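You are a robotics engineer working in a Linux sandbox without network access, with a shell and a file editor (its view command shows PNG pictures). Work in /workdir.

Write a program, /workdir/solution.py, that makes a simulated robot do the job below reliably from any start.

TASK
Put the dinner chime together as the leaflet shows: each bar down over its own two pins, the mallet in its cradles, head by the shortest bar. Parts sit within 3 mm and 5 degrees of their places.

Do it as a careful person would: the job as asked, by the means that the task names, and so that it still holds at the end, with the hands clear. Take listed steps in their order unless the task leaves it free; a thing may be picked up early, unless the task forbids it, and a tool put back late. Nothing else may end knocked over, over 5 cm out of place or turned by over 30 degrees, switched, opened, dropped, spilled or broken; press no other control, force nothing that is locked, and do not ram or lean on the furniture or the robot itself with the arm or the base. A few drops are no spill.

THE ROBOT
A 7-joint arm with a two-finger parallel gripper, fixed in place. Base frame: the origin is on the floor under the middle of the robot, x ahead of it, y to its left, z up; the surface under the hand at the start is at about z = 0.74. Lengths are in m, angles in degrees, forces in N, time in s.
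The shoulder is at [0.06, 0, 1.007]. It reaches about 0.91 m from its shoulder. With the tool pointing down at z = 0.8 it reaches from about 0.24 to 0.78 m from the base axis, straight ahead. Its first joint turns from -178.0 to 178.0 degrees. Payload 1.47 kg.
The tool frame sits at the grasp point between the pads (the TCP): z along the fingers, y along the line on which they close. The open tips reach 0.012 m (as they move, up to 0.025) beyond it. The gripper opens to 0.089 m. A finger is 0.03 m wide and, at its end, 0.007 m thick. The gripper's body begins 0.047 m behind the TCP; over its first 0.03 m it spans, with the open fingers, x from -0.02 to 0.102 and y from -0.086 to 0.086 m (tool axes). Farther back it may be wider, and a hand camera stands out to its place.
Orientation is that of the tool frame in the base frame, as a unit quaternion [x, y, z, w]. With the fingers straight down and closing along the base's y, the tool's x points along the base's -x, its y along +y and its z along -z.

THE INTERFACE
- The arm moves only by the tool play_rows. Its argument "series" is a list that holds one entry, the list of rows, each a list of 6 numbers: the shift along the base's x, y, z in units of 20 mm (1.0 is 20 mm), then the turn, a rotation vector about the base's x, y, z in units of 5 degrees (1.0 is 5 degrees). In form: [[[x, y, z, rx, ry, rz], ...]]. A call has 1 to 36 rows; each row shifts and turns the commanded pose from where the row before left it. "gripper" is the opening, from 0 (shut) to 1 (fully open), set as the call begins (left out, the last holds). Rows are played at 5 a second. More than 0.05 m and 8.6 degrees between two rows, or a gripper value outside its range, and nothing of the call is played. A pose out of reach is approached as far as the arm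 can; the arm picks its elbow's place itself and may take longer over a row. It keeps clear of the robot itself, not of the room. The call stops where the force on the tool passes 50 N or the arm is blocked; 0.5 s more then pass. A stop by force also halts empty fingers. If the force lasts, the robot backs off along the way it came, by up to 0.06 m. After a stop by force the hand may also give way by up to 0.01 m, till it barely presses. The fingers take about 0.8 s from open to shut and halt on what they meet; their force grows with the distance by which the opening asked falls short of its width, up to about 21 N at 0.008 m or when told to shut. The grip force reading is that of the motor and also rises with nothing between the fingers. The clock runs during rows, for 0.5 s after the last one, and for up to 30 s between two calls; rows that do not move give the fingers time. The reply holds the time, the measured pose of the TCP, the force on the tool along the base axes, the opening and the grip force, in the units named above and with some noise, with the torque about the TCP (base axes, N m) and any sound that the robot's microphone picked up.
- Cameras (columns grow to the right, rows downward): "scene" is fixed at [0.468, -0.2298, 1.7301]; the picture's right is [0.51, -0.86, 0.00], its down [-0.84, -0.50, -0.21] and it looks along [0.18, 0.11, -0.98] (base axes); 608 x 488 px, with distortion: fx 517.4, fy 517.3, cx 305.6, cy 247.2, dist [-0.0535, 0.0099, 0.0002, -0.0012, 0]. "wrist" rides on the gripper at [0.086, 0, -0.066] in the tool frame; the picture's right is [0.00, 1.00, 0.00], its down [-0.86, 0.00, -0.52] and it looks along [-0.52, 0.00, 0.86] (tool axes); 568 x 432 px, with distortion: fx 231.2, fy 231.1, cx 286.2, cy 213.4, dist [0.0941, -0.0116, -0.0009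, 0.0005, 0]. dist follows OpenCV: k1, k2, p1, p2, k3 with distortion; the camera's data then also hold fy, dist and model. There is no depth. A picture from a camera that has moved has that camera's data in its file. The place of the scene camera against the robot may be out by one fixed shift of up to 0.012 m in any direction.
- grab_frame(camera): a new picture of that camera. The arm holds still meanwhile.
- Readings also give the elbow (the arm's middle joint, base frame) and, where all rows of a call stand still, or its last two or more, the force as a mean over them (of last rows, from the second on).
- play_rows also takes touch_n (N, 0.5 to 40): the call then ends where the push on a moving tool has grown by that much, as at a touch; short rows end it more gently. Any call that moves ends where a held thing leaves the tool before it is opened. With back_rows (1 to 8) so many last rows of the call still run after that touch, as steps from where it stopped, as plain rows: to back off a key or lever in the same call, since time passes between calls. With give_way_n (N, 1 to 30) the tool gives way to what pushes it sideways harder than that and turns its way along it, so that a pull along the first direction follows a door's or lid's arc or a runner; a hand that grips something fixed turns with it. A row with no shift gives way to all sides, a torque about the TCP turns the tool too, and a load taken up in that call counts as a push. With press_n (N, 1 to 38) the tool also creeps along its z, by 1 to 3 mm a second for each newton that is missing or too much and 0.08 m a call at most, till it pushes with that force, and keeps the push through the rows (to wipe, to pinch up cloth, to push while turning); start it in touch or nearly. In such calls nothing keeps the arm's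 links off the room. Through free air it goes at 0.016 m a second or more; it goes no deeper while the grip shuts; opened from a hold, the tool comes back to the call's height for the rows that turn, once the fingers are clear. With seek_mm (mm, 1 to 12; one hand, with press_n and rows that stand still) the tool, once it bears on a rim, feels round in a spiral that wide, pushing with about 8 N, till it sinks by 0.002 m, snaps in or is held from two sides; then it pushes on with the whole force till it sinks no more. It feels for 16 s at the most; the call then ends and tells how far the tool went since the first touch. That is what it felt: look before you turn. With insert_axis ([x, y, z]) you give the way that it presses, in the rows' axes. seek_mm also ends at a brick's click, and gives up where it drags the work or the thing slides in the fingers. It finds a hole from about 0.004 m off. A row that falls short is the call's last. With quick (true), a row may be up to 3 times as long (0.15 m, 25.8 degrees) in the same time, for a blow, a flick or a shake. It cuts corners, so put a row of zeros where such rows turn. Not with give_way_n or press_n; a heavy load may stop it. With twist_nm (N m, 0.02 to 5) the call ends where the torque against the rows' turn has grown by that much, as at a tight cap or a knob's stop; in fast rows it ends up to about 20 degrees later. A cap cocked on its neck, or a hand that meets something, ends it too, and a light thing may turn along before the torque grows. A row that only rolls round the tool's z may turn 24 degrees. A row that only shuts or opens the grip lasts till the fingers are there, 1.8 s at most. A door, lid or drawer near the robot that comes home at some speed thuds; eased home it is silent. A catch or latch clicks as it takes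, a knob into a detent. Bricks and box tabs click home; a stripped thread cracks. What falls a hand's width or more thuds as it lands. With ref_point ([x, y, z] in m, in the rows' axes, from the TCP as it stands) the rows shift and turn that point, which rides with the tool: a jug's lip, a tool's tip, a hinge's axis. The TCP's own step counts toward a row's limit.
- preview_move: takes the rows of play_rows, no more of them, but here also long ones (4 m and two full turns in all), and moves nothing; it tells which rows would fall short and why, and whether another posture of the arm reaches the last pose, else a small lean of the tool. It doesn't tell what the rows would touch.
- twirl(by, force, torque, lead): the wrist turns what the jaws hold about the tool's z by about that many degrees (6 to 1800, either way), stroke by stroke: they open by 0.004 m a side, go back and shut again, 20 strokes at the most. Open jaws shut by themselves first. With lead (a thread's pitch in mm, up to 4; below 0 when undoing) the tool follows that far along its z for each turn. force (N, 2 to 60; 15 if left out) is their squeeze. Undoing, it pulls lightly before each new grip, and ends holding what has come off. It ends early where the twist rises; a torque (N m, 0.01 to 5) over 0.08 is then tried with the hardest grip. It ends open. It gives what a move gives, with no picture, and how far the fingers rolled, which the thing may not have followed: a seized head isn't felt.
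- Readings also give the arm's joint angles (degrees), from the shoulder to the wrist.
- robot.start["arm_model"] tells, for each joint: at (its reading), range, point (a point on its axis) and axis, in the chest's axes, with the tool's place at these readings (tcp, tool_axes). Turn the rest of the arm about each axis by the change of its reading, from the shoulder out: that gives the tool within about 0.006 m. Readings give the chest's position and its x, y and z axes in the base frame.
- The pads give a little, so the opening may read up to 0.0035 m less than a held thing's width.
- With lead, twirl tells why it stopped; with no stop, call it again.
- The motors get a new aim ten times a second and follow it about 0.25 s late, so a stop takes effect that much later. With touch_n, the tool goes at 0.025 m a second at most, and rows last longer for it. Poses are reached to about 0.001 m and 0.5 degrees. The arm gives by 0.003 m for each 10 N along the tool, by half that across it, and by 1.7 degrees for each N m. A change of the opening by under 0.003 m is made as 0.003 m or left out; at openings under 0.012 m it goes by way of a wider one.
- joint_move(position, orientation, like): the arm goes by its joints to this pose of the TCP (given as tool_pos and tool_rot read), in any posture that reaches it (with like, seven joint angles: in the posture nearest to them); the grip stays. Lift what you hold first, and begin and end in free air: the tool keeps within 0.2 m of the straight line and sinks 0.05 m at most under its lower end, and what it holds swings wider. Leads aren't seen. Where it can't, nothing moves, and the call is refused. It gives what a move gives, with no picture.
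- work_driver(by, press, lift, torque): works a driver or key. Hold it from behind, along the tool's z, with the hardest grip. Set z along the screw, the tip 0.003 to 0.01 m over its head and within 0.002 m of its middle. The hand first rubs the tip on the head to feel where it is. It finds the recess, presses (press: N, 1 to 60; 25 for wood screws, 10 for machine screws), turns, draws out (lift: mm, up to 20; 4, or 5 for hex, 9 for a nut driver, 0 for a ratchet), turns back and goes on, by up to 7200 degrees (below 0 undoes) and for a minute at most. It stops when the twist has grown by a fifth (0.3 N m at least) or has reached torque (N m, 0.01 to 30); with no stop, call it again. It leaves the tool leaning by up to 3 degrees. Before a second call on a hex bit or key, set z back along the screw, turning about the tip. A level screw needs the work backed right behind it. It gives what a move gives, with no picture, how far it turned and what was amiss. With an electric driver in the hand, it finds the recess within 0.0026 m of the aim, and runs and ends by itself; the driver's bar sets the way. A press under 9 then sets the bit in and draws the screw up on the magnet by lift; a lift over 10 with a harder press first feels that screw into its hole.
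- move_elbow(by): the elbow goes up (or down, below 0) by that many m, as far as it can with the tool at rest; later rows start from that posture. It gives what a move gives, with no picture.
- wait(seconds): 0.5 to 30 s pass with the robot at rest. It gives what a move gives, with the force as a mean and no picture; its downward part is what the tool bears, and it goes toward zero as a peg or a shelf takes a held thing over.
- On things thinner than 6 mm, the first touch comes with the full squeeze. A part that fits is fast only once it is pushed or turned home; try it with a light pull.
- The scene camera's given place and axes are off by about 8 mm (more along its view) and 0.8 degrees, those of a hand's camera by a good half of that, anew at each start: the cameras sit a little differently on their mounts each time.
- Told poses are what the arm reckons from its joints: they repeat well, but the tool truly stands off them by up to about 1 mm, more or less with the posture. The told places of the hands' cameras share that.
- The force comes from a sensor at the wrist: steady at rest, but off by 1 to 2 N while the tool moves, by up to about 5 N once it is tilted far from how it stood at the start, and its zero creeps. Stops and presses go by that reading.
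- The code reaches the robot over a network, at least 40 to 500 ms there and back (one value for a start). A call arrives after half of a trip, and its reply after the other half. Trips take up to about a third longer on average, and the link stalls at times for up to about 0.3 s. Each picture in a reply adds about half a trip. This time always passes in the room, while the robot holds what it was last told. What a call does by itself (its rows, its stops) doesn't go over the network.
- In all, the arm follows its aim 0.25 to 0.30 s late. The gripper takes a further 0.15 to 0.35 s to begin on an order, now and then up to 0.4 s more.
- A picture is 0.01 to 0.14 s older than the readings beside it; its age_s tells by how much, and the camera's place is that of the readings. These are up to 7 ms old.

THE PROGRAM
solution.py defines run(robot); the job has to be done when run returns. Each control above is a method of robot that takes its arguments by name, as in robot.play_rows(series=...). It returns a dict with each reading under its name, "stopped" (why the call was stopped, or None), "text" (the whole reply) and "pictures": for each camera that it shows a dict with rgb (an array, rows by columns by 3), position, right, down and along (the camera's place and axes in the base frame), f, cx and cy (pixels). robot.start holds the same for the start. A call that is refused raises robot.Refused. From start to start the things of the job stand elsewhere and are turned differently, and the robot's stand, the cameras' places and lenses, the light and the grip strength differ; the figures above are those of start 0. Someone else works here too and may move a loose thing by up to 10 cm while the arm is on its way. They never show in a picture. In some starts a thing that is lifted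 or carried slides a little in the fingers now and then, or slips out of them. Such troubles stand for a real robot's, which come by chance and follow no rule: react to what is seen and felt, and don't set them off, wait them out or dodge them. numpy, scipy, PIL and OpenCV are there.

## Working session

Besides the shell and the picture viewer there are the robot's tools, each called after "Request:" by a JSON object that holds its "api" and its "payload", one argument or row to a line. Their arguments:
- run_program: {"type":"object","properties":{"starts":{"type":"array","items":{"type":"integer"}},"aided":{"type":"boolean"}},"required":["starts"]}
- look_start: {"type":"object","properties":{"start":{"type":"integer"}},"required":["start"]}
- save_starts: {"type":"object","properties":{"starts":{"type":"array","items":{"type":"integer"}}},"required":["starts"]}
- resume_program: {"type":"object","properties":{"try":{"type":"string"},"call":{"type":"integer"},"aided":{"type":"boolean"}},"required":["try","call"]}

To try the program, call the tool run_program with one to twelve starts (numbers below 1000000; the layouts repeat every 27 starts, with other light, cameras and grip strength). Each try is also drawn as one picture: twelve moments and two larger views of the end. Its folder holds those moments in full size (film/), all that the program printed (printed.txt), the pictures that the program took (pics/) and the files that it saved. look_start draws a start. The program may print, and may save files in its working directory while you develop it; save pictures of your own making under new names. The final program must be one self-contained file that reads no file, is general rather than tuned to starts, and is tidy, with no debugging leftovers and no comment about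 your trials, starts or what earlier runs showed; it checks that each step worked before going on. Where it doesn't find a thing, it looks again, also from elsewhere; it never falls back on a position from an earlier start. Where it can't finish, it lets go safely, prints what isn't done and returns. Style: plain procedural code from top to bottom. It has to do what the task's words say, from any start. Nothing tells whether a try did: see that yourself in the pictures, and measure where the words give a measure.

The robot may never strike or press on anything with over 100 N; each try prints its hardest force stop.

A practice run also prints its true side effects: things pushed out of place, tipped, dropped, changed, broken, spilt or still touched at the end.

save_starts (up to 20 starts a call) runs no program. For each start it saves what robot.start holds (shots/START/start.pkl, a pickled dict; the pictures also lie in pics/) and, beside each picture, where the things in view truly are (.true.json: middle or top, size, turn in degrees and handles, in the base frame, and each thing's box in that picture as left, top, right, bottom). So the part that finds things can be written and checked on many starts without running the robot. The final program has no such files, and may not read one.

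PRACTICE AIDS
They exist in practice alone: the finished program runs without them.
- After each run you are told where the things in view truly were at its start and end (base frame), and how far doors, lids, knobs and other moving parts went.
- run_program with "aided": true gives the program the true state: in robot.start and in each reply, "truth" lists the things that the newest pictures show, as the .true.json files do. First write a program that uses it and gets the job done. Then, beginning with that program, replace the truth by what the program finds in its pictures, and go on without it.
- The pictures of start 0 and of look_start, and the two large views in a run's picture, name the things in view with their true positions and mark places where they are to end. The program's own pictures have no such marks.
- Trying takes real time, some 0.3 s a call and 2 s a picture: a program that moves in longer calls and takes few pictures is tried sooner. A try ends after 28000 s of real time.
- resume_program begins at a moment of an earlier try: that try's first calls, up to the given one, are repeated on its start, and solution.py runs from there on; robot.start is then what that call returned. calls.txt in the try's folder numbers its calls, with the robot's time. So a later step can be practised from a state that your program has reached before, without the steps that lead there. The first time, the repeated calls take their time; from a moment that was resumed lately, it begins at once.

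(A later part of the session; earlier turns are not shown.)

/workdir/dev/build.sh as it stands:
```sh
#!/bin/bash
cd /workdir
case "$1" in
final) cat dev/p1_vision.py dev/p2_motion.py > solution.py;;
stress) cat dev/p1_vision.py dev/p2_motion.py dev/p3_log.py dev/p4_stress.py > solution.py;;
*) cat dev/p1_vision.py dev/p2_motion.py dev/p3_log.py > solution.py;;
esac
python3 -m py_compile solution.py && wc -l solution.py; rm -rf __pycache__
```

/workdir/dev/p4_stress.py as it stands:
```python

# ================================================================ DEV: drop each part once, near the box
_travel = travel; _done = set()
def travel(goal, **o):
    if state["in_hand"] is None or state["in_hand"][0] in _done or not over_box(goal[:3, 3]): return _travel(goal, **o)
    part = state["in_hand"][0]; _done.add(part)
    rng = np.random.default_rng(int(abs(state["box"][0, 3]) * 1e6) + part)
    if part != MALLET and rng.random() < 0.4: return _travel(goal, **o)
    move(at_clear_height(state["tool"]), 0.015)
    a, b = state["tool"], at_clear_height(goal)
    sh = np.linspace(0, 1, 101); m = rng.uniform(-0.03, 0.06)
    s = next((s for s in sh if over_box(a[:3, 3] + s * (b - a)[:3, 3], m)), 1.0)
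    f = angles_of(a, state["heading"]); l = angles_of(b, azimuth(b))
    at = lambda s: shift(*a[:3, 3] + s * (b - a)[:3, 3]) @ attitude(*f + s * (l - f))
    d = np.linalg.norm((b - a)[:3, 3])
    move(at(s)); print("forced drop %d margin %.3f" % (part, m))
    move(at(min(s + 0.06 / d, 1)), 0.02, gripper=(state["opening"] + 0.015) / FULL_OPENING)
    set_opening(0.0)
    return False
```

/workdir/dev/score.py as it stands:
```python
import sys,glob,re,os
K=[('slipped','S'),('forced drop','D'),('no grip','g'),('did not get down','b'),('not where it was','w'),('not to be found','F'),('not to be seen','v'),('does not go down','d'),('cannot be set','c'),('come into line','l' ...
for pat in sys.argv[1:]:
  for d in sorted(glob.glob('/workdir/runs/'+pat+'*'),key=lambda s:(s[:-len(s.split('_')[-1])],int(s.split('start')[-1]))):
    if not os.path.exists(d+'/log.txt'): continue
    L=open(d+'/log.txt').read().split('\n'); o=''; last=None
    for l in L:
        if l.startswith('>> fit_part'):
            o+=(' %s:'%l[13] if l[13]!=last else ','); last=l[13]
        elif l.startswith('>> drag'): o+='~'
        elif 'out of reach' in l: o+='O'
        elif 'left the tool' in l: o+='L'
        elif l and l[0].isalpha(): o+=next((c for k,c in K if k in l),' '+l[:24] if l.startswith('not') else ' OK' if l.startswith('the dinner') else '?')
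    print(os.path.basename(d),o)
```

```bash
cd /workdir && sed -n 420,610p dev/p2_motion.py; cat dev/p3_log.py; dev/build.sh
```

```text
# ---------------------------------------------------------------- picking and placing

def holding(part):
    return abs(state["opening"] - width_of(part)) < 0.004


def held_pose():
    return state["tool"] @ state["in_hand"][1]


def let_go(part):
    """Ease off and open just wide enough, until the fingers are free; then draw them straight up."""
    state["last_seen"][part], state["in_hand"] = held_pose(), None
    held = state["opening"]
    if held > LEAST_HELD:
        for _ in range(4):
            rise(0.001)
            if set_opening(held + 0.008) and state["opening"] > held + 0.003:
                break
    rise(0.04)


def drag_clear(part, pose, variant):
    """Press lightly on a fallen part that the fingers do not get round, and draw it to where there is room."""
    x, y, _ = carry(np.linalg.inv(state["box"]), pose[:3, 3])
    if on_table(part, pose) and variant % 2 and not over_box(pose[:3, 3], 0.07):
        away = azimuth(pose) + 180
    elif on_table(part, pose):
        away = bearing(state["box"][:3, :3] @ ([x, 0, 0] if abs(x) - BOX_X > abs(y) - BOX_Y else [0, y, 0]))
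    elif is_canted(part, pose):
        away = bearing(pose[:3, 1] * pose[2, 1])
    else:
        return
    step = turn("z", away)[:3, 0]
    spot = carry(pose, [0.03 if part == MALLET else 0, 0, 0]) + 0.008 * step
    tool = shift(*spot) @ shift(z=half_height(part, pose) + tip_length(0.0)) @ attitude(nearer_way(away, pose), 0)
    if strain(tool) < np.inf and travel(tool, gripper=0.0):
        feel_toward(shift(z=-0.003) @ tool, 2)
        if state["tool"][2, 3] < tool[2, 3] + 0.004:
            move(shift(*0.035 * step) @ state["tool"], 0.003, press_n=4)
        rise(0.04)


def pick(part, pose, variant):
    """Come down on a part, looking again on the way, and lift it. Tells whether it is in the hand."""
    for height in (0.05, 0.03):
        plan = plan_grip(part, pose, variant)
        if plan is None:
            print(f"no grip reaches the {NAMES[part]}")
            drag_clear(part, pose, variant)
            return False
        tool, opening, in_hand = plan
        if not (is_above(tool) or travel(tool, gripper=opening / FULL_OPENING)):
            return False
        if not feel_toward(shift(z=height) @ tool, gripper=opening / FULL_OPENING):
            return False
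        pose = refit(look(), part, pose)
        if pose is None:
            print(f"the {NAMES[part]} is not where it was")
            return False
        state["last_seen"][part] = pose
    feel_toward(tool)
    seen = refit(look(), part, pose)
    if seen is None or np.linalg.norm((seen - pose)[:2, 3]) > 0.004:
        print(f"the {NAMES[part]} is not where it was")
        return False
    if state["tool"][2, 3] - tool[2, 3] > 0.005:
        print(f"the fingers did not get down round the {NAMES[part]}")
        drag_clear(part, pose, variant)
        return False
    set_opening(0.0)
    state["in_hand"] = part, np.linalg.inv(state["tool"]) @ tool @ in_hand
    state["home"].setdefault(part, held_pose())
    return holding(part) and rise(0.025) and check_load(part, False)


def check_load(part, with_box=True):
    """Measure the held part and the box anew, and tell whether both were seen."""
    if not holding(part):
        print(f"the {NAMES[part]} slipped out of the fingers")
        return False
    view = look()
    if not measure_in_hand(view) or with_box and not update_box(view, [part]):
        print(f"the {NAMES[part]} or the box is not to be seen")
        return False
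    return True


def line_up(part):
    """Bring the held part just over its place, by the wrist picture. Gives the tool's pose that sets it in."""
    for tolerance in np.linspace(0.0004, 0.0018, 8):
        place, in_hand = seat(state["box"], part), state["in_hand"][1]
        spin = plan_placing(part, in_hand, place)[1]
        if spin is None:
            print(f"the {NAMES[part]} cannot be set in as it lies in the hand")
            return None
        tool = place @ spin @ np.linalg.inv(in_hand)
        sideways, height = off_seat(part, held_pose())
        if sideways < tolerance and height < HOVER + 0.004:
            return tool
        if is_above(tool):
            feel_toward(shift(z=HOVER) @ tool)
        else:
            travel(tool)
        if not check_load(part):
            return None
    print(f"the {NAMES[part]} does not come into line")
    return None


def set_in(part):
    """Lower the held part into its place until it touches. Tells whether it is seen to be down."""
    for touch, tolerance in ((3, 0.0011), (5, 0.0015), (8, 0.002)):
        tool = line_up(part)
        if tool is None:
            return False
        feel_toward(shift(z=-0.003) @ tool, touch)
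        if not check_load(part):
            return False
        sideways, height = off_seat(part, held_pose())
        if sideways < (tolerance if part == MALLET else 0.003) and height < 0.007:
            return True
        rise(max(HOVER - height, 0.005))
        if not check_load(part):
            return False
    print(f"the {NAMES[part]} does not go down")
    return False


def put_back(part):
    """Lay what the hand still holds where it first lay, or right below if the arm does not get there."""
    set_opening(0.0)
    tools = [state["home"][part] @ turn("z", spin) @ np.linalg.inv(state["in_hand"][1]) for spin in (0, 180)]
    tool = within_reach(min(tools, key=lambda pose: abs(wrap(bearing(pose[:3, 0]) - azimuth(pose)))))
    there = state["opening"] < LEAST_HELD or is_above(tool) or travel(tool)
    if state["opening"] > LEAST_HELD:
        drop = state["tool"][2, 3] - (tool[2, 3] - 0.004 if there else state["table"])
        feel_toward(shift(z=-drop) @ state["tool"], 3)
    let_go(part)


def fit_part(part, variant):
    """One attempt at getting a part to its place. Tells whether it is seen to sit there.

    A bar that was taken up canted, and any part that does not go in, is laid down for a fresh grip.
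    """
    if variant and locate_box() is None:
        print("the box is not to be found")
        return False
    relax_arm()
    pose = locate(part)
    if pose is None:
        print(f"the {NAMES[part]} is not to be found")
        return False
    if off_seat(part, pose)[0] < 0.005 and is_seated(look(), part):
        return True
    if pick(part, pose, variant) and not is_canted(part, pose) and set_in(part):
        let_go(part)
        view = look()
        return update_box(view, [part]) and is_seated(view, part)
    if state["in_hand"] is not None:
        put_back(part)
    return False


def run(robot):
    start = robot.start
    state.update(robot=robot, table=0.74, box=None, seated=set(), last_seen={}, nearby={}, home={}, in_hand=None,
                 mount_error=np.eye(4), heading=azimuth(shift(*start["tool_pos"])) - start["joint angles"][6])
    note_readings(start)
    state["first_view"] = make_view(start["pictures"]["scene"])
    state["mount"] = np.linalg.inv(state["tool"]) @ make_view(start["pictures"]["wrist"])["told"]

    if calibrate():
        for _ in range(3):
            for part in range(len(NAMES)):
                if part not in state["seated"] and any(fit_part(part, variant) for variant in range(6)):
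                    state["seated"].add(part)
            state["seated"] = still_seated()
            if len(state["seated"]) == len(NAMES):
                break
    else:
        print("the box is not to be found")

    stand_back()
    missing = [name for part, name in enumerate(NAMES) if part not in state["seated"]]
    print("not done: " + ", ".join(missing) if missing else "the dinner chime is together")


# ================================================================ DEV LOGGING
import pickle as _pk, time as _tm, functools as _ft
_run = run
import builtins as _b
_log = []
def print(*a):
    if not _log: _log.append(open("log.txt", "w", buffering=1))
    _b.print(*a, file=_log[0])
    if isinstance(a[0], str) and a[0].startswith(("not done", "the dinner")): _b.print(*a)
def _fmt(v):
    if isinstance(v, np.ndarray) and v.shape == (4, 4):
        if v[2, 2] < 0: a = angles_of(v, 0)
        else: a = Rotation.from_matrix(v[:3, :3]).as_euler("ZYX", degrees=True)
        return "<%.4f %.4f %.4f | %.1f %.1f %.1f>" % (*v[:3, 3], *a)
    if isinstance(v, dict) and "rgb" in v: return "view"
    if isinstance(v, dict): return "{" + ", ".join("%s:%s" % (k, _fmt(x)) for k, x in v.items()) + "}"
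    if isinstance(v, (tuple, list)): return "(" + ", ".join(map(_fmt, v)) + ")"
    if isinstance(v, float): return "%.4f" % v
    return str(v)
class _R:
    def __init__(s, r): s.r = r; s.start = r.start; s.Refused = r.Refused; s.n = 0; s.truth = {}
    def tr(s, r):
        for t in r.get("truth", []):
            old = s.truth.get(t["name"]); new = (t["centre"], t["yaw"], t["tilt"])
            if old is None or np.abs(np.array(old[0]) - new[0]).max() > 0.0015 or abs(old[1] - new[1]) > 1.5 or abs(old[2]-new[2])>1.5:
                print("      TRUTH", t["name"], new); s.truth[t["name"]] = new
    def play_rows(s, **k):
        r = s.r.play_rows(**k); s.n += 1
        extra = [l for l in r['text'].split('\n') if not l.split(':')[0] in ('time_s','tool_pos','tool_rot','ft_force','mean force','torque','opening','grip_force','joint angles','elbow','chest position','chest axes',"joints allow a turn about the tool's z of",'taken')]
        t = shift(*r["tool_pos"]); t[:3, :3] = Rotation.from_quat(r["tool_rot"]).as_matrix()
        print("    #%d t%.0f rows%d" % (s.n, r["time_s"], len(k["series"][0])), {a: round(float(b), 2) for a, b in k.items() if a != "series"}, _fmt(t), "F", r.get("mean force", r["ft_force"]), "op", r["opening"], "J", np.round(r["joint angles"]).astype(int).tolist(), extra or "")
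        return r
    def grab_frame(s, **k):
        r = s.r.grab_frame(**k); s.n += 1
        st = {a: b for a, b in state.items() if a not in ("robot", "first_view")}
        pic = dict(r["pictures"][k["camera"]]); rgb = pic.pop("rgb")
        cv2.imwrite("v%03d.png" % s.n, np.asarray(rgb)[..., ::-1])
        _pk.dump(dict(pic=pic, state=st, truth=r.get("truth"), camera=k["camera"]), open("v%03d.pkl" % s.n, "wb"))
        print("    #%d picture" % s.n, k["camera"]); s.tr(r)
        return r
    def __getattr__(s, a):
        def f(**k):
            r = getattr(s.r, a)(**k); s.n += 1; print("    #%d" % s.n, a, r["tool_pos"], np.round(r["joint angles"]).tolist(), r["stopped"]); return r
        return f
def _wrap(name, enter=False, post=None):
    f = globals()[name]
    def g(*a, **k):
        if enter: print(">>", name, _fmt(a))
        t = _tm.process_time(); r = f(*a, **k)
        print("  " + name, "=", _fmt(r), post() if post else "", "(%.1fs)" % (_tm.process_time() - t))
        return r
    globals()[name] = g
for _n in ("fit_part", "pick", "set_in", "put_back"): _wrap(_n, True)
for _n in ("find_box", "find_parts", "plan_grip", "refit", "measure_mount", "off_seat", "is_seated"): _wrap(_n)
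_wrap("update_box", post=lambda: _fmt(state["box"]))
_wrap("measure_in_hand", post=lambda: _fmt(state["in_hand"][1][:3, 3].tolist()) + " tip %.1f " % np.degrees(np.arcsin(state["in_hand"][1][2, 0])) + _fmt(state["tool"] @ state["in_hand"][1]))
def run(robot):
    r = _R(robot); r.tr(robot.start); _run(r)
for _n in ("drag_clear",): _wrap(_n, True)
1203 solution.py
```

Request:
{"api": "run_program", "payload": {
  "starts": [104,112,113,114,115,116,117,118,119,120,121,122],
  "aided": true
}}

```text
start 104: the program ran to its end; ended at 275 s after 138 calls; force stops 0; side effects: none; picture: runs/020_start104/film.png
truly, at the start (base frame, m): dinner chime box middle [0.65, -0.21, 0.772], turned -91.0 degrees; longest chime bar middle [0.751, -0.476, 0.756], turned -57.0 degrees; long chime bar middle [0.685, -0.04, 0.756], turned -91.0 degrees; short chime bar middle [0.714, -0.417, 0.756], turned -57.0 degrees; shortest chime bar middle [0.687, 0.03, 0.756], turned -91.0 degrees; chime mallet middle [0.406, -0.326, 0.75], turned -106.0 degrees; left bar rest middle [0.686, -0.005, 0.746], turned -91.0 degrees
truly, at the end (base frame, m): dinner chime box middle [0.65, -0.21, 0.772], turned -91.0 degrees; longest chime bar middle [0.671, -0.141, 0.794], turned -91.0 degrees; long chime bar middle [0.671, -0.188, 0.794], turned -91.0 degrees; short chime bar middle [0.669, -0.234, 0.794], turned -90.0 degrees; shortest chime bar middle [0.67, -0.28, 0.794], turned -91.0 degrees; chime mallet middle [0.558, -0.21, 0.8], turned -91.0 degrees
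the dinner chime is together

start 112: the program ran to its end; ended at 257 s after 169 calls; force stops 0; side effects: none; picture: runs/020_start112/film.png
truly, at the start (base frame, m): dinner chime box middle [0.603, -0.185, 0.772], turned -85.0 degrees; longest chime bar middle [0.702, -0.429, 0.756], turned -85.0 degrees; long chime bar middle [0.602, 0.035, 0.756], turned -119.0 degrees; short chime bar middle [0.696, -0.359, 0.756], turned -85.0 degrees; shortest chime bar middle [0.635, 0.097, 0.756], turned -119.0 degrees; chime mallet middle [0.583, -0.424, 0.763], turned -85.0 degrees; right bar rest middle [0.654, -0.398, 0.754], turned -85.0 degrees
truly, at the end (base frame, m): dinner chime box middle [0.603, -0.185, 0.772], turned -85.0 degrees; longest chime bar middle [0.618, -0.114, 0.794], turned -85.0 degrees; long chime bar middle [0.621, -0.16, 0.794], turned -85.0 degrees; short chime bar middle [0.626, -0.206, 0.794], turned -85.0 degrees; shortest chime bar middle [0.629, -0.252, 0.794], turned -85.0 degrees; chime mallet middle [0.511, -0.193, 0.8], turned -85.0 degrees
the dinner chime is together

start 113: the program ran to its end; ended at 344 s after 210 calls; force stops 0; side effects: none; picture: runs/020_start113/film.png
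truly, at the start (base frame, m): dinner chime box middle [0.497, -0.173, 0.772], turned 177.0 degrees; longest chime bar middle [0.7, -0.462, 0.756], turned -82.0 degrees; long chime bar middle [0.652, 0.026, 0.756], turned -115.0 degrees; short chime bar middle [0.69, -0.393, 0.756], turned -82.0 degrees; shortest chime bar middle [0.682, 0.09, 0.756], turned -115.0 degrees; chime mallet middle [0.58, -0.464, 0.763], turned -82.0 degrees; left bar rest middle [0.667, 0.058, 0.746], turned -115.0 degrees
truly, at the end (base frame, m): dinner chime box middle [0.497, -0.173, 0.772], turned 177.0 degrees; longest chime bar middle [0.566, -0.197, 0.794], turned 177.0 degrees; long chime bar middle [0.52, -0.195, 0.794], turned 177.0 degrees; short chime bar middle [0.474, -0.193, 0.794], turned 177.0 degrees; shortest chime bar middle [0.428, -0.19, 0.794], turned 177.0 degrees; chime mallet middle [0.502, -0.081, 0.8], turned 177.0 degrees
the dinner chime is together

start 114: the program ran to its end; ended at 254 s after 138 calls; force stops 0; side effects: none; picture: runs/020_start114/film.png
truly, at the start (base frame, m): dinner chime box middle [0.53, -0.321, 0.772], turned -90.0 degrees; longest chime bar middle [0.624, -0.598, 0.756], turned -107.0 degrees; long chime bar middle [0.499, -0.143, 0.756], turned -99.0 degrees; short chime bar middle [0.645, -0.531, 0.756], turned -107.0 degrees; shortest chime bar middle [0.51, -0.074, 0.756], turned -99.0 degrees; chime mallet middle [0.358, -0.553, 0.75], turned 97.0 degrees; left bar rest middle [0.505, -0.108, 0.746], turned -99.0 degrees
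truly, at the end (base frame, m): dinner chime box middle [0.616, -0.32, 0.772], turned -81.0 degrees; longest chime bar middle [0.625, -0.249, 0.794], turned -81.0 degrees; long chime bar middle [0.633, -0.295, 0.794], turned -81.0 degrees; short chime bar middle [0.64, -0.34, 0.794], turned -81.0 degrees; shortest chime bar middle [0.646, -0.386, 0.794], turned -81.0 degrees; chime mallet middle [0.525, -0.334, 0.8], turned -81.0 degrees
the dinner chime is together

start 115: the program ran to its end; ended at 228 s after 134 calls; force stops 0; side effects: none; picture: runs/020_start115/film.png
truly, at the start (base frame, m): dinner chime box middle [0.656, -0.132, 0.772], turned -86.0 degrees; longest chime bar middle [0.755, -0.393, 0.756], turned -72.0 degrees; long chime bar middle [0.699, 0.045, 0.756], turned -73.0 degrees; short chime bar middle [0.733, -0.326, 0.756], turned -72.0 degrees; shortest chime bar middle [0.678, 0.112, 0.756], turned -73.0 degrees; chime mallet middle [0.445, -0.274, 0.75], turned 127.0 degrees; right bar rest middle [0.701, -0.373, 0.754], turned -72.0 degrees
truly, at the end (base frame, m): dinner chime box middle [0.656, -0.132, 0.772], turned -86.0 degrees; longest chime bar middle [0.672, -0.061, 0.794], turned -86.0 degrees; long chime bar middle [0.675, -0.107, 0.794], turned -86.0 degrees; short chime bar middle [0.679, -0.153, 0.794], turned -86.0 degrees; shortest chime bar middle [0.681, -0.199, 0.794], turned -86.0 degrees; chime mallet middle [0.565, -0.137, 0.8], turned -86.0 degrees
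the dinner chime is together

start 116: the program ran to its end; ended at 368 s after 183 calls; force stops 0; side effects: none; picture: runs/020_start116/film.png
truly, at the start (base frame, m): dinner chime box middle [0.564, -0.171, 0.772], turned -81.0 degrees; longest chime bar middle [0.577, -0.426, 0.756], turned -92.0 degrees; long chime bar middle [0.653, 0.038, 0.756], turned -126.0 degrees; short chime bar middle [0.58, -0.356, 0.756], turned -92.0 degrees; shortest chime bar middle [0.695, 0.094, 0.756], turned -126.0 degrees; chime mallet middle [0.46, -0.406, 0.763], turned -92.0 degrees; left bar rest middle [0.674, 0.066, 0.746], turned -126.0 degrees
truly, at the end (base frame, m): dinner chime box middle [0.564, -0.171, 0.772], turned -81.0 degrees; longest chime bar middle [0.574, -0.101, 0.794], turned -81.0 degrees; long chime bar middle [0.581, -0.145, 0.794], turned -81.0 degrees; short chime bar middle [0.587, -0.19, 0.794], turned -81.0 degrees; shortest chime bar middle [0.595, -0.237, 0.794], turned -81.0 degrees; chime mallet middle [0.473, -0.185, 0.8], turned -81.0 degrees
the dinner chime is together

start 117: the program ran to its end; ended at 301 s after 187 calls; force stops 0; side effects: none; picture: runs/020_start117/film.png
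truly, at the start (base frame, m): dinner chime box middle [0.657, -0.237, 0.772], turned -92.0 degrees; longest chime bar middle [0.54, -0.491, 0.756], turned -84.0 degrees; long chime bar middle [0.593, 0.001, 0.756], turned -100.0 degrees; short chime bar middle [0.533, -0.422, 0.756], turned -84.0 degrees; shortest chime bar middle [0.605, 0.07, 0.756], turned -100.0 degrees; chime mallet middle [0.42, -0.488, 0.763], turned -84.0 degrees; left bar rest middle [0.599, 0.035, 0.746], turned -100.0 degrees
truly, at the end (base frame, m): dinner chime box middle [0.658, -0.237, 0.772], turned -92.0 degrees; longest chime bar middle [0.68, -0.168, 0.794], turned -92.0 degrees; long chime bar middle [0.679, -0.214, 0.794], turned -93.0 degrees; short chime bar middle [0.677, -0.26, 0.794], turned -92.0 degrees; shortest chime bar middle [0.675, -0.307, 0.794], turned -93.0 degrees; chime mallet middle [0.566, -0.233, 0.8], turned -93.0 degrees
the dinner chime is together

start 118: the program ran to its end; ended at 231 s after 130 calls; force stops 0; side effects: none; picture: runs/020_start118/film.png
truly, at the start (base frame, m): dinner chime box middle [0.587, -0.182, 0.772], turned -94.0 degrees; longest chime bar middle [0.608, -0.453, 0.756], turned -67.0 degrees; long chime bar middle [0.649, 0.043, 0.756], turned -58.0 degrees; short chime bar middle [0.58, -0.389, 0.756], turned -67.0 degrees; shortest chime bar middle [0.613, 0.103, 0.756], turned -58.0 degrees; chime mallet middle [0.493, -0.486, 0.763], turned -67.0 degrees; right bar rest middle [0.553, -0.439, 0.754], turned -67.0 degrees
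truly, at the end (base frame, m): dinner chime box middle [0.587, -0.182, 0.772], turned -94.0 degrees; longest chime bar middle [0.613, -0.114, 0.794], turned -94.0 degrees; long chime bar middle [0.609, -0.161, 0.794], turned -94.0 degrees; short chime bar middle [0.607, -0.206, 0.794], turned -94.0 degrees; shortest chime bar middle [0.603, -0.253, 0.794], turned -93.0 degrees; chime mallet middle [0.496, -0.176, 0.8], turned -94.0 degrees
the dinner chime is together

start 119: the program ran to its end; ended at 230 s after 136 calls; force stops 0; side effects: none; picture: runs/020_start119/film.png
truly, at the start (base frame, m): dinner chime box middle [0.698, -0.171, 0.772], turned 83.0 degrees; longest chime bar middle [0.718, -0.446, 0.756], turned -79.0 degrees; long chime bar middle [0.664, 0.039, 0.756], turned -111.0 degrees; short chime bar middle [0.704, -0.377, 0.756], turned -79.0 degrees; shortest chime bar middle [0.689, 0.104, 0.756], turned -111.0 degrees; chime mallet middle [0.442, -0.486, 0.75], turned -105.0 degrees
truly, at the end (base frame, m): dinner chime box middle [0.638, -0.161, 0.772], turned 83.0 degrees; longest chime bar middle [0.61, -0.227, 0.794], turned -98.0 degrees; long chime bar middle [0.615, -0.182, 0.794], turned -98.0 degrees; short chime bar middle [0.621, -0.137, 0.794], turned -97.0 degrees; shortest chime bar middle [0.628, -0.09, 0.794], turned -97.0 degrees; chime mallet middle [0.729, -0.174, 0.8], turned 83.0 degrees
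the dinner chime is together

start 120: the program ran to its end; ended at 285 s after 147 calls; force stops 0; side effects: none; picture: runs/020_start120/film.png
truly, at the start (base frame, m): dinner chime box middle [0.569, -0.333, 0.772], turned 90.0 degrees; longest chime bar middle [0.673, -0.609, 0.756], turned -79.0 degrees; long chime bar middle [0.484, -0.165, 0.756], turned -93.0 degrees; short chime bar middle [0.659, -0.54, 0.756], turned -79.0 degrees; shortest chime bar middle [0.488, -0.096, 0.756], turned -93.0 degrees; chime mallet middle [0.404, -0.603, 0.75], turned 67.0 degrees; left bar rest middle [0.486, -0.13, 0.746], turned -93.0 degrees
truly, at the end (base frame, m): dinner chime box middle [0.569, -0.333, 0.772], turned 90.0 degrees; longest chime bar middle [0.55, -0.403, 0.794], turned -90.0 degrees; long chime bar middle [0.55, -0.356, 0.794], turned -90.0 degrees; short chime bar middle [0.549, -0.311, 0.794], turned -89.0 degrees; shortest chime bar middle [0.549, -0.264, 0.794], turned -90.0 degrees; chime mallet middle [0.662, -0.333, 0.8], turned 90.0 degrees
the dinner chime is together

start 121: the program ran to its end; ended at 322 s after 147 calls; force stops 0; side effects: none; picture: runs/020_start121/film.png
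truly, at the start (base frame, m): dinner chime box middle [0.662, -0.231, 0.772], turned 0.0 degrees; longest chime bar middle [0.675, -0.478, 0.756], turned -92.0 degrees; long chime bar middle [0.588, -0.049, 0.756], turned -69.0 degrees; short chime bar middle [0.677, -0.408, 0.756], turned -92.0 degrees; shortest chime bar middle [0.563, 0.016, 0.756], turned -69.0 degrees; chime mallet middle [0.557, -0.459, 0.763], turned -92.0 degrees; left bar rest middle [0.575, -0.016, 0.746], turned -69.0 degrees
truly, at the end (base frame, m): dinner chime box middle [0.662, -0.231, 0.772], turned 0.0 degrees; longest chime bar middle [0.592, -0.211, 0.794], turned -180.0 degrees; long chime bar middle [0.64, -0.211, 0.794], turned 180.0 degrees; short chime bar middle [0.686, -0.211, 0.794], turned 180.0 degrees; shortest chime bar middle [0.731, -0.211, 0.794], turned 180.0 degrees; chime mallet middle [0.663, -0.323, 0.8], turned 0.0 degrees
the dinner chime is together

start 122: the program ran to its end; ended at 294 s after 156 calls; force stops 0; side effects: none; picture: runs/020_start122/film.png
truly, at the start (base frame, m): dinner chime box middle [0.492, -0.166, 0.772], turned 90.0 degrees; longest chime bar middle [0.67, -0.458, 0.756], turned -114.0 degrees; long chime bar middle [0.709, -0.11, 0.756], turned -83.0 degrees; short chime bar middle [0.699, -0.395, 0.756], turned -114.0 degrees; shortest chime bar middle [0.7, -0.041, 0.756], turned -83.0 degrees; chime mallet middle [0.368, -0.391, 0.75], turned -66.0 degrees; right bar rest middle [0.643, -0.408, 0.754], turned -114.0 degrees
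truly, at the end (base frame, m): dinner chime box middle [0.492, -0.166, 0.772], turned 90.0 degrees; longest chime bar middle [0.473, -0.235, 0.794], turned -90.0 degrees; long chime bar middle [0.473, -0.189, 0.794], turned -90.0 degrees; short chime bar middle [0.473, -0.143, 0.794], turned -90.0 degrees; shortest chime bar middle [0.473, -0.097, 0.794], turned -90.0 degrees; chime mallet middle [0.584, -0.167, 0.8], turned 90.0 degrees
the dinner chime is together
```

```bash
cd /workdir && python3 dev/score.py 020_; python3 dev/merr.py 020_; awk 'length>120' dev/p1_vision.py dev/p2_motion.py; python3 -m pyflakes solution.py 2>&1 | head
```

```text
020_start104  0: 1: 2: 3: 4: OK
020_start112  0: 1: 2:L, 3: 4:L, OK
020_start113  0:LS, 1: 2: 3: 4:c, OK
020_start114  0: 1: 2: 3: 4: OK
020_start115  0: 1: 2: 3: 4: OK
020_start116  0: 1: 2:,c, 3: 4: OK
020_start117  0:LS,LS, 1: 2: 3:LS, 4: OK
020_start118  0: 1: 2: 3: 4: OK
020_start119  0: 1: 2: 3: 4: OK
020_start120  0: 1: 2: 3: 4: OK
020_start121  0: 1: 2: 3: 4: OK
020_start122  0: 1: 2: 3: 4:LS, OK
020_start104  (0.0052, 0.0003, 0.0253) tip 23.3  ['#135 seen -0.2 true 0.7,0.0', '#137 seen 0.1 true 0.7,0.0']
020_start112  (-0.0044, -0.0003, 0.0198) tip 23.3  ['#166 seen -0.2 true 0.4,-0.3', '#168 seen 0.5 true 0.4,-0.3']
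020_start113  (-0.0048, 0.0006, 0.0203) tip -26.3  ['#205 seen 0.4 true -0.1,-0.1', '#209 seen -0.1 true -0.3,-0.1']
020_start114  (-0.0162, 0.0004, 0.0148) tip -23.1  ['#135 seen -0.9 true -0.8,-0.1', '#137 seen -0.3 true -0.7,-0.1']
020_start115  (-0.0153, -0.0000, 0.0127) tip -26.6  ['#129 seen -0.4 true -1.3,0.9', '#133 seen -0.8 true -1.3,0.9']
020_start116  (0.0052, 0.0002, 0.0246) tip 22.6  ['#180 seen -0.4 true -1.1,-0.0', '#182 seen 0.4 true -1.1,-0.1']
020_start117  (0.0045, 0.0007, 0.0252) tip 23.1  ['#184 seen -0.3 true -0.1,-0.1', '#186 seen -0.4 true -0.0,-0.1']
020_start118  (0.0049, 0.0003, 0.0248) tip 23.4  ['#127 seen -0.4 true -0.1,0.8', '#129 seen -0.1 true 0.1,0.8']
020_start119  (0.0050, -0.0000, 0.0253) tip 23.5  ['#131 seen -1.0 true -1.7,0.1', '#135 seen -0.7 true -1.8,0.1']
020_start120  (-0.0154, 0.0005, 0.0146) tip -29.3  ['#142 seen -0.1 true -1.1,-1.0', '#146 seen 0.0 true -1.0,-1.0']
020_start121  (0.0045, -0.0001, 0.0245) tip 22.8  ['#142 seen 0.3 true 1.6,0.0', '#146 seen 0.7 true 1.8,0.0']
020_start122  (-0.0028, 0.0001, 0.0206) tip 27.3  ['#151 seen -0.4 true -0.9,0.0', '#155 seen -0.3 true -0.9,-0.0']
python3.13: No module named pyflakes
```

View /workdir/runs/020_start116/film.png

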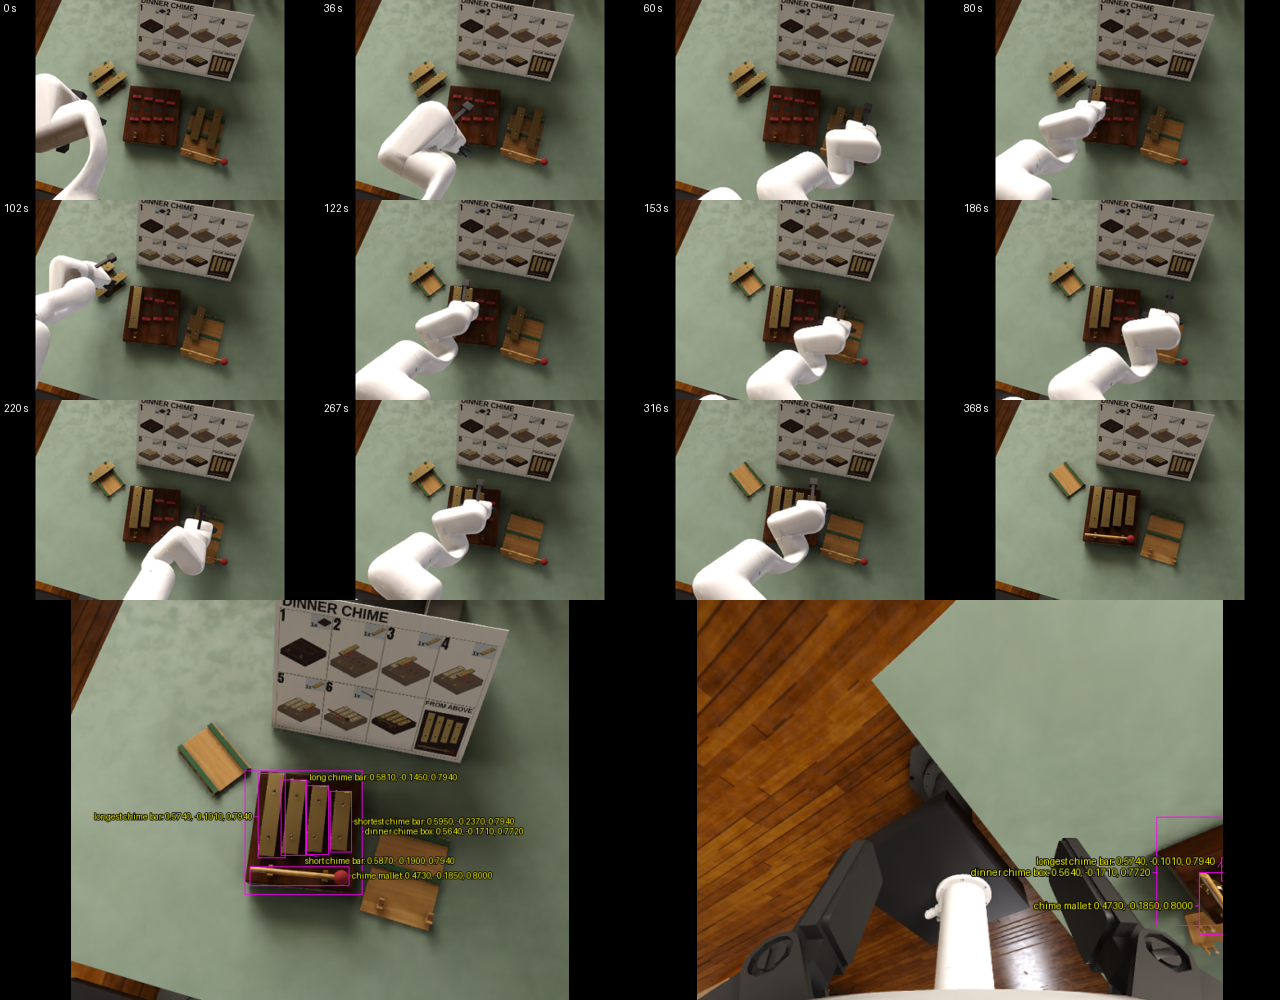

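```bash
cd /workdir && awk '/>> fit_part \(2, 0\)/,/>> fit_part \(2, 2\)/' runs/020_start116/log.txt | cut -c1-230 | head -90
```

```text
>> fit_part (2, 0)
    #60 t137 rows10 {'gripper': 1.0} <0.5511 -0.3551 0.8605 | -1.8 24.8 -0.1> F [-0.17, 0.75, -0.39] op 0.0888 J [-44, 22, 6, 113, 28, 27, -60] 
    #61 picture wrist
  find_parts = {0:<0.5727 -0.1004 0.7945 | 9.4 0.0 0.0>, 1:<0.5802 -0.1458 0.7945 | 9.4 0.0 0.0>, 2:<0.5811 -0.3564 0.7579 | 178.4 -0.5 15.2>}  (4.9s)
  off_seat = (0.1726, 0.0369)  (0.0s)
>> pick (2, <0.5811 -0.3564 0.7579 | 178.4 -0.5 15.2>, 0)
  plan_grip = (<0.5780 -0.3510 0.7778 | -1.5 24.5 -15.2>, 0.0480, <-0.0056 0.0000 0.0201 | -180.0 -25.0 0.0>)  (0.0s)
    #62 t145 rows6 {'gripper': 0.54} <0.5779 -0.3508 0.8549 | -1.4 24.5 -15.0> F [0.16, 0.92, -0.22] op 0.0484 J [-29, 24, -4, 117, 14, 11, -47] 
    #63 t147 rows8 {'touch_n': 4.0, 'gripper': 0.54} <0.5777 -0.3503 0.8274 | -1.5 24.7 -15.4> F [0.2, 1.0, -0.17] op 0.0484 J [-30, 27, -3, 118, 14, 6, -48] 
    #64 picture wrist
  refit = <0.5802 -0.3565 0.7578 | 178.6 0.5 4.9>  (0.0s)
  plan_grip = (<0.5767 -0.3546 0.7783 | -1.5 25.5 -4.9>, 0.0480, <-0.0056 0.0000 0.0201 | -180.0 -25.0 0.0>)  (0.0s)
    #65 t150 rows6 {'touch_n': 4.0, 'gripper': 0.54} <0.5772 -0.3553 0.8088 | -1.2 25.3 -5.0> F [0.01, 1.03, -0.57] op 0.0484 J [-44, 31, 10, 112, 22, 15, -57] 
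    #66 picture wrist
  refit = <0.5800 -0.3566 0.7587 | 178.7 1.2 2.6>  (0.0s)
    #67 t153 rows9 {'touch_n': 4.0} <0.5759 -0.3538 0.7776 | -1.7 25.8 -4.9> F [-0.12, 0.89, -0.5] op 0.0484 J [-46, 35, 12, 112, 24, 10, -59] 
    #68 picture wrist
  refit = <0.5804 -0.3567 0.7580 | 178.3 -0.3 2.7>  (0.0s)
    #69 t156 rows3 {'gripper': 0.0} <0.5760 -0.3540 0.7779 | -1.7 25.9 -4.8> F [-0.2, 0.81, -0.47] op 0.0324 J [-46, 35, 12, 112, 24, 10, -59] 
    #70 t158 rows6 {} <0.5760 -0.3540 0.8029 | -1.7 25.8 -4.9> F [0.11, 0.87, -1.44] op 0.0324 J [-45, 31, 11, 113, 23, 14, -58] 
    #71 picture wrist
      TRUTH short chime bar ([0.58, -0.356, 0.781], -91.0, 1)
  measure_in_hand = True (-0.0048, 0.0005, 0.0202) tip -25.2 <0.5804 -0.3563 0.7827 | 179.9 0.4 5.1> (0.5s)
  pick = True  (0.7s)
>> put_back (2)
    #72 t161 rows3 {'gripper': 0.0} <0.5760 -0.3540 0.8028 | -1.7 25.8 -4.9> F [0.15, 0.9, -1.58] op 0.0324 J [-45, 31, 11, 113, 23, 14, -58] 
    #73 t163 rows8 {'touch_n': 3.0} <0.5768 -0.3550 0.7781 | -1.7 25.8 -4.9> F [0.3, 1.0, -1.0] op 0.0324 J [-46, 35, 12, 112, 24, 11, -59] ["stopped in row 7: the force on the tool changed by as much as was asked; the commanded p
    #74 t165 rows6 {'touch_n': 3.0} <0.5765 -0.3549 0.7781 | -1.7 25.9 -4.8> F [-0.22, 1.59, 4.12] op 0.0324 J [-46, 35, 12, 112, 24, 11, -59] ["stopped in row 3: the force on the tool changed by as much as was asked; the commande
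    #75 t167 rows6 {} <0.5766 -0.3550 0.7789 | -1.7 25.8 -4.9> F [0.23, 1.09, -1.9] op 0.0324 J [-46, 35, 12, 112, 23, 11, -59] 
    #76 t169 rows3 {'gripper': 0.46} <0.5766 -0.3551 0.7790 | -1.7 25.8 -4.9> F [0.13, 1.1, -1.11] op 0.0404 J [-46, 35, 12, 112, 23, 11, -59] 
    #77 t171 rows6 {} <0.5766 -0.3553 0.8191 | -1.7 25.9 -4.9> F [0.01, 0.74, -0.64] op 0.0404 J [-45, 30, 10, 113, 22, 15, -57] 
  put_back = None  (0.0s)
  fit_part = False  (5.7s)
>> fit_part (2, 1)
    #78 t173 rows6 {} <0.5770 -0.3553 0.8532 | -1.7 25.9 -4.9> F [-0.29, 0.98, -0.72] op 0.0404 J [-44, 25, 9, 112, 21, 20, -54] 
    #79 t175 rows9 {'gripper': 1.0} <0.5358 -0.1620 0.8807 | -18.9 25.1 -0.0> F [-0.28, 1.49, -0.73] op 0.0888 J [-19, 2, 0, 141, 0, 12, 0] 
    #80 picture wrist
      TRUTH short chime bar ([0.581, -0.357, 0.756], -91.0, 0)
  update_box = True <0.5640 -0.1711 0.7399 | -80.6 0.0 0.0> (0.0s)
    #81 t179 rows9 {'gripper': 1.0} <0.5507 -0.3573 0.8591 | 0.0 24.8 0.1> F [0.05, 0.78, -0.61] op 0.0888 J [-42, 23, 4, 112, 30, 29, -64] 
    #82 picture wrist
  find_parts = {0:<0.5724 -0.0998 0.7945 | 9.4 -0.0 0.0>, 1:<0.5800 -0.1452 0.7944 | 9.4 -0.0 0.0>, 2:<0.5810 -0.3567 0.7589 | -0.2 -0.7 -0.2>}  (4.4s)
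  off_seat = (0.1725, 0.0359)  (0.0s)
>> pick (2, <0.5810 -0.3567 0.7589 | -0.2 -0.7 -0.2>, 1)
  plan_grip = (<0.5899 -0.3566 0.7796 | -0.2 25.7 -0.2>, 0.0480, <-0.0170 -0.0000 0.0148 | 0.0 25.0 0.0>)  (0.0s)
    #83 t186 rows6 {'gripper': 0.54} <0.5900 -0.3562 0.8535 | -0.1 25.9 -0.2> F [-0.16, 1.28, -0.78] op 0.048 J [-40, 28, 4, 106, 29, 28, -61] 
    #84 t188 rows7 {'touch_n': 4.0, 'gripper': 0.54} <0.5900 -0.3568 0.8297 | -0.5 25.9 -0.2> F [-0.01, 0.91, -0.56] op 0.048 J [-40, 31, 5, 106, 30, 25, -62] 
    #85 picture wrist
  refit = <0.5814 -0.3572 0.7592 | -0.3 -1.7 -0.2>  (0.0s)
  plan_grip = (<0.5900 -0.3572 0.7800 | -0.3 26.7 -0.2>, 0.0480, <-0.0170 -0.0000 0.0148 | 0.0 25.0 0.0>)  (0.0s)
    #86 t191 rows6 {'touch_n': 4.0, 'gripper': 0.54} <0.5904 -0.3571 0.8100 | -0.5 26.4 -0.1> F [-0.09, 1.05, -0.56] op 0.048 J [-42, 33, 6, 106, 32, 22, -64] 
    #87 picture wrist
  refit = <0.5814 -0.3575 0.7591 | -0.2 -0.8 -0.4>  (0.0s)
    #88 t194 rows8 {'touch_n': 4.0} <0.5899 -0.3571 0.7803 | -0.1 26.8 -0.2> F [-0.01, 1.24, -0.72] op 0.048 J [-43, 37, 9, 106, 34, 19, -68] 
    #89 picture wrist
  refit = <0.5812 -0.3574 0.7583 | -0.4 -0.6 -0.5>  (0.0s)
    #90 t197 rows3 {'gripper': 0.0} <0.5898 -0.3572 0.7804 | -0.1 26.8 -0.2> F [0.02, 1.23, -0.49] op 0.032 J [-43, 37, 9, 106, 34, 19, -68] 
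    #91 t199 rows6 {} <0.5893 -0.3574 0.8046 | -0.1 26.8 -0.2> F [0.07, 1.08, -1.72] op 0.032 J [-42, 34, 8, 107, 33, 21, -66] 
    #92 picture wrist
      TRUTH short chime bar ([0.58, -0.357, 0.781], -91.0, 0)
  measure_in_hand = True (-0.0178, 0.0003, 0.0159) tip 26.0 <0.5806 -0.3577 0.7824 | 0.1 -0.8 -0.2> (0.4s)
  pick = True  (0.6s)
>> set_in (2)
  off_seat = (0.1734, 0.0125)  (0.0s)
    #93 t202 rows6 {} <0.5892 -0.3567 0.8534 | -0.1 26.8 -0.2> F [0.08, 1.06, -1.7] op 0.032 J [-41, 28, 5, 107, 30, 27, -62] 
    #94 t204 rows8 {} <0.5966 -0.1891 0.8536 | 9.3 26.0 -0.1> F [-0.01, 1.43, -1.38] op 0.032 J [-31, 17, 11, 124, 30, 19, -58] 
    #95 picture wrist
      TRUTH short chime bar ([0.588, -0.19, 0.83], -81.0, 1)
  measure_in_hand = True (-0.0113, -0.0010, 0.0051) tip 43.2 <0.5886 -0.1895 0.8441 | 7.2 17.2 -1.0> (0.4s)
  update_box = True <0.5638 -0.1720 0.7401 | -80.6 -0.0 0.0> (0.0s)
the short bar cannot be set in as it lies in the hand
  set_in = False  (0.4s)
>> put_back (2)
    #96 t207 rows3 {'gripper': 0.0} <0.5966 -0.1891 0.8535 | 9.3 26.0 -0.1> F [0.06, 0.93, -1.59] op 0.032 J [-31, 17, 11, 124, 30, 19, -58] 
    #97 t209 rows6 {} <0.5970 -0.1890 0.8591 | 9.3 26.0 -0.1> F [0.26, 1.12, -1.89] op 0.032 J [-31, 16, 11, 124, 30, 20, -57] 
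    #98 t212 rows8 {} <0.5844 -0.3568 0.8527 | 0.8 43.7 -4.4> F [0.32, 1.04, -1.68] op 0.032 J [-62, 29, 29, 113, 68, 11, -107] 
    #99 t215 rows20 {'touch_n': 3.0} <0.5845 -0.3574 0.7973 | 0.8 43.7 -4.4> F [0.2, 1.3, -1.7] op 0.032 J [-65, 39, 35, 110, 78, 6, -122] ["stopped in row 13: the force on the tool changed by as much as was asked; the commanded p
    #100 t216 rows9 {'touch_n': 3.0} <0.5848 -0.3575 0.7963 | 0.8 43.7 -4.4> F [0.3, 1.3, -2.1] op 0.032 J [-65, 39, 35, 110, 78, 6, -122] ["stopped in row 2: the force on the tool changed by as much as was asked; the commanded po
    #101 t218 rows6 {} <0.5848 -0.3569 0.7980 | 0.7 43.7 -4.5> F [0.19, 1.16, -1.65] op 0.032 J [-65, 38, 35, 110, 77, 6, -121] 
    #102 t220 rows3 {'gripper': 0.45} <0.5848 -0.3568 0.7979 | 0.7 43.7 -4.5> F [0.18, 1.13, -0.86] op 0.0404 J [-65, 38, 35, 110, 77, 6, -121] 
    #103 t222 rows6 {} <0.5845 -0.3566 0.8376 | 0.8 43.7 -4.4> F [0.23, 1.16, -0.93] op 0.0404 J [-62, 31, 31, 112, 71, 10, -111] 
  put_back = None  (0.1s)
  fit_part = False  (5.7s)
>> fit_part (2, 2)
```

```bash
cd /workdir && awk '/>> fit_part \(4, 0\)/,/>> fit_part \(4, 1\)/' runs/020_start113/log.txt | cut -c1-230 | head -60
```

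```text
>> fit_part (4, 0)
    #128 t216 rows15 {} <0.4201 -0.1506 1.0193 | -22.5 -0.0 0.1> F [-0.35, 0.26, 0.12] op 0.0405 J [5, -19, -24, 125, -8, 72, 7] 
    #129 joint_move [0.4198, -0.1501, 1.0202] [-22.0, -17.0, -0.0, 126.0, 0.0, 71.0, -0.0] None
    #130 t221 rows15 {'gripper': 1.0} <0.5763 -0.4364 0.8633 | -81.6 24.9 -0.2> F [-0.06, -0.36, 0.17] op 0.0887 J [-24, 36, -16, 92, -15, 36, 58] 
    #131 picture wrist
  find_parts = {0:<0.5650 -0.1973 0.7949 | -93.0 -0.0 0.0>, 1:<0.5191 -0.1950 0.7949 | -93.0 -0.0 0.0>, 2:<0.4731 -0.1926 0.7949 | -93.0 -0.0 0.0>, 3:<0.4272 -0.1902 0.7949 | -93.0 -0.0 0.0>, 4:<0.5798 -0.4653 0.7630 | -81.7 0.2 0
  off_seat = (0.4590, 0.0376)  (0.0s)
>> pick (4, <0.5798 -0.4653 0.7630 | -81.7 0.2 0.0>, 0)
  plan_grip = (<0.5781 -0.4540 0.7801 | 98.3 5.2 -0.0>, 0.0264, <-0.0129 0.0000 0.0160 | -180.0 -5.0 0.0>)  (0.4s)
    #132 t229 rows33 {'gripper': 0.3} <0.5787 -0.4545 0.8502 | 98.0 5.4 -0.3> F [0.04, 0.19, -0.14] op 0.0268 J [-54, 63, 32, 43, -24, 82, -132] 
    #133 t231 rows7 {'touch_n': 4.0, 'gripper': 0.3} <0.5786 -0.4543 0.8304 | 98.0 5.3 0.2> F [0.06, 0.2, 0.04] op 0.0268 J [-55, 64, 31, 45, -25, 80, -132] 
    #134 picture wrist
  refit = <0.5801 -0.4645 0.7630 | -81.7 0.5 0.0>  (0.0s)
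  plan_grip = (<0.5784 -0.4534 0.7802 | 98.3 5.5 -0.0>, 0.0264, <-0.0129 0.0000 0.0160 | -180.0 -5.0 0.0>)  (0.4s)
    #135 t234 rows7 {'touch_n': 4.0, 'gripper': 0.3} <0.5784 -0.4535 0.8105 | 98.5 5.2 0.3> F [0.1, 0.28, -0.1] op 0.0268 J [-55, 64, 31, 48, -25, 77, -132] 
    #136 picture wrist
  refit = <0.5804 -0.4645 0.7627 | -81.7 0.2 0.0>  (0.0s)
    #137 t237 rows9 {'touch_n': 4.0} <0.5790 -0.4529 0.7803 | 98.0 5.4 -0.3> F [0.09, 0.24, 0.01] op 0.0268 J [-56, 66, 30, 49, -25, 74, -131] 
    #138 picture wrist
  refit = <0.5804 -0.4641 0.7624 | -81.8 -0.7 0.0>  (0.0s)
    #139 t239 rows3 {'gripper': 0.0} <0.5790 -0.4529 0.7804 | 98.0 5.4 -0.3> F [0.06, 0.3, 0.02] op 0.0101 J [-56, 66, 30, 49, -25, 74, -131] 
    #140 t240 rows6 {} <0.5786 -0.4528 0.8056 | 98.0 5.4 -0.3> F [0.06, 0.37, -0.29] op 0.0101 J [-56, 64, 31, 48, -24, 76, -131] 
    #141 picture wrist
      TRUTH chime mallet ([0.581, -0.464, 0.788], -82.0, 4)
  measure_in_hand = True (-0.0130, 0.0006, 0.0163) tip -5.7 <0.5808 -0.4640 0.7881 | -81.9 -0.3 0.0> (0.4s)
  pick = True  (1.6s)
>> set_in (4)
  off_seat = (0.4580, 0.0126)  (0.0s)
    #142 t243 rows6 {} <0.5786 -0.4529 0.8573 | 98.0 5.4 -0.3> F [0.07, 0.27, -0.05] op 0.0101 J [-54, 62, 31, 43, -23, 83, -132] 
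    #143 t247 rows19 {} <0.5136 -0.0821 0.8568 | -2.8 5.7 -0.2> F [-0.09, 0.52, -0.01] op 0.0101 J [-45, 5, 35, 134, -4, 37, -5] 
    #144 picture wrist
      TRUTH chime mallet ([0.502, -0.081, 0.838], 177.0, 7)
  measure_in_hand = True (-0.0131, 0.0006, 0.0166) tip -3.7 <0.5022 -0.0822 0.8390 | 177.1 2.1 -0.1> (0.0s)
  update_box = True <0.4982 -0.1735 0.7399 | 177.0 0.0 -0.0> (0.0s)
  off_seat = (0.0013, 0.0410)  (0.0s)
    #145 t249 rows6 {'touch_n': 4.0} <0.5163 -0.0822 0.8377 | -3.1 3.7 -0.4> F [0.02, 0.27, -0.05] op 0.0101 J [-44, 9, 34, 132, -8, 37, -1] 
    #146 picture wrist
      TRUTH chime mallet ([0.504, -0.081, 0.819], 177.0, 6)
  measure_in_hand = True (-0.0129, 0.0004, 0.0168) tip -3.6 <0.5045 -0.0821 0.8201 | 176.7 0.1 0.1> (0.0s)
  update_box = True <0.4983 -0.1735 0.7398 | 176.9 0.0 -0.0> (0.0s)
  off_seat = (0.0011, 0.0203)  (0.0s)
    #147 t251 rows6 {'touch_n': 4.0} <0.5149 -0.0818 0.8376 | -2.8 3.7 -0.3> F [0.09, 0.23, -0.06] op 0.0101 J [-44, 9, 34, 132, -8, 37, -2] 
    #148 picture wrist
  measure_in_hand = True (-0.0128, 0.0005, 0.0170) tip -4.0 <0.5032 -0.0818 0.8198 | 177.2 -0.3 -0.0> (0.0s)
  update_box = True <0.4984 -0.1736 0.7398 | 176.9 0.0 -0.0> (0.0s)
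  off_seat = (0.0006, 0.0202)  (0.0s)
    #149 t253 rows7 {'touch_n': 3.0} <0.5159 -0.0820 0.8180 | -3.1 3.8 -0.4> F [0.2, 0.1, -0.1] op 0.0097 J [-46, 12, 35, 133, -13, 34, 2] ["stopped in row 6: the force on the tool changed by as much as was asked; the commanded po
    #150 t254 rows6 {'touch_n': 3.0} <0.5161 -0.0822 0.8180 | -3.1 3.8 -0.4> F [-0.2, 0.2, 0.6] op 0.0097 J [-46, 12, 35, 133, -13, 34, 2] ["stopped in row 2: the force on the tool changed by as much as was asked; the commanded po
    #151 picture wrist
      TRUTH chime mallet ([0.504, -0.081, 0.8], 177.0, 7)
  measure_in_hand = True (-0.0018, 0.0007, 0.0164) tip -32.3 <0.5153 -0.0830 0.8015 | 177.8 -28.5 -0.5> (0.4s)
  update_box = True <0.4982 -0.1735 0.7401 | 177.0 0.0 -0.0> (0.0s)
  off_seat = (0.0183, 0.0265)  (0.0s)
    #152 t257 rows6 {} <0.5159 -0.0822 0.8232 | -3.1 3.8 -0.4> F [0.01, 0.32, -0.15] op 0.0097 J [-46, 12, 36, 132, -12, 35, 1] 
    #153 picture wrist
      TRUTH chime mallet ([0.504, -0.081, 0.805], 177.0, 7)
  measure_in_hand = True (-0.0043, 0.0004, 0.0149) tip -26.0 <0.5126 -0.0825 0.8081 | 177.4 -22.2 -0.3> (0.0s)
  update_box = True <0.4985 -0.1736 0.7401 | 176.9 0.0 -0.0> (0.0s)
  off_seat = (0.0127, 0.0279)  (0.0s)
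    #154 t259 rows7 {} <0.5163 -0.0823 0.8894 | -3.1 3.8 -0.4> F [-0.15, 0.41, 0.06] op 0.0097 J [-47, 2, 37, 129, -2, 45, -6] 
```

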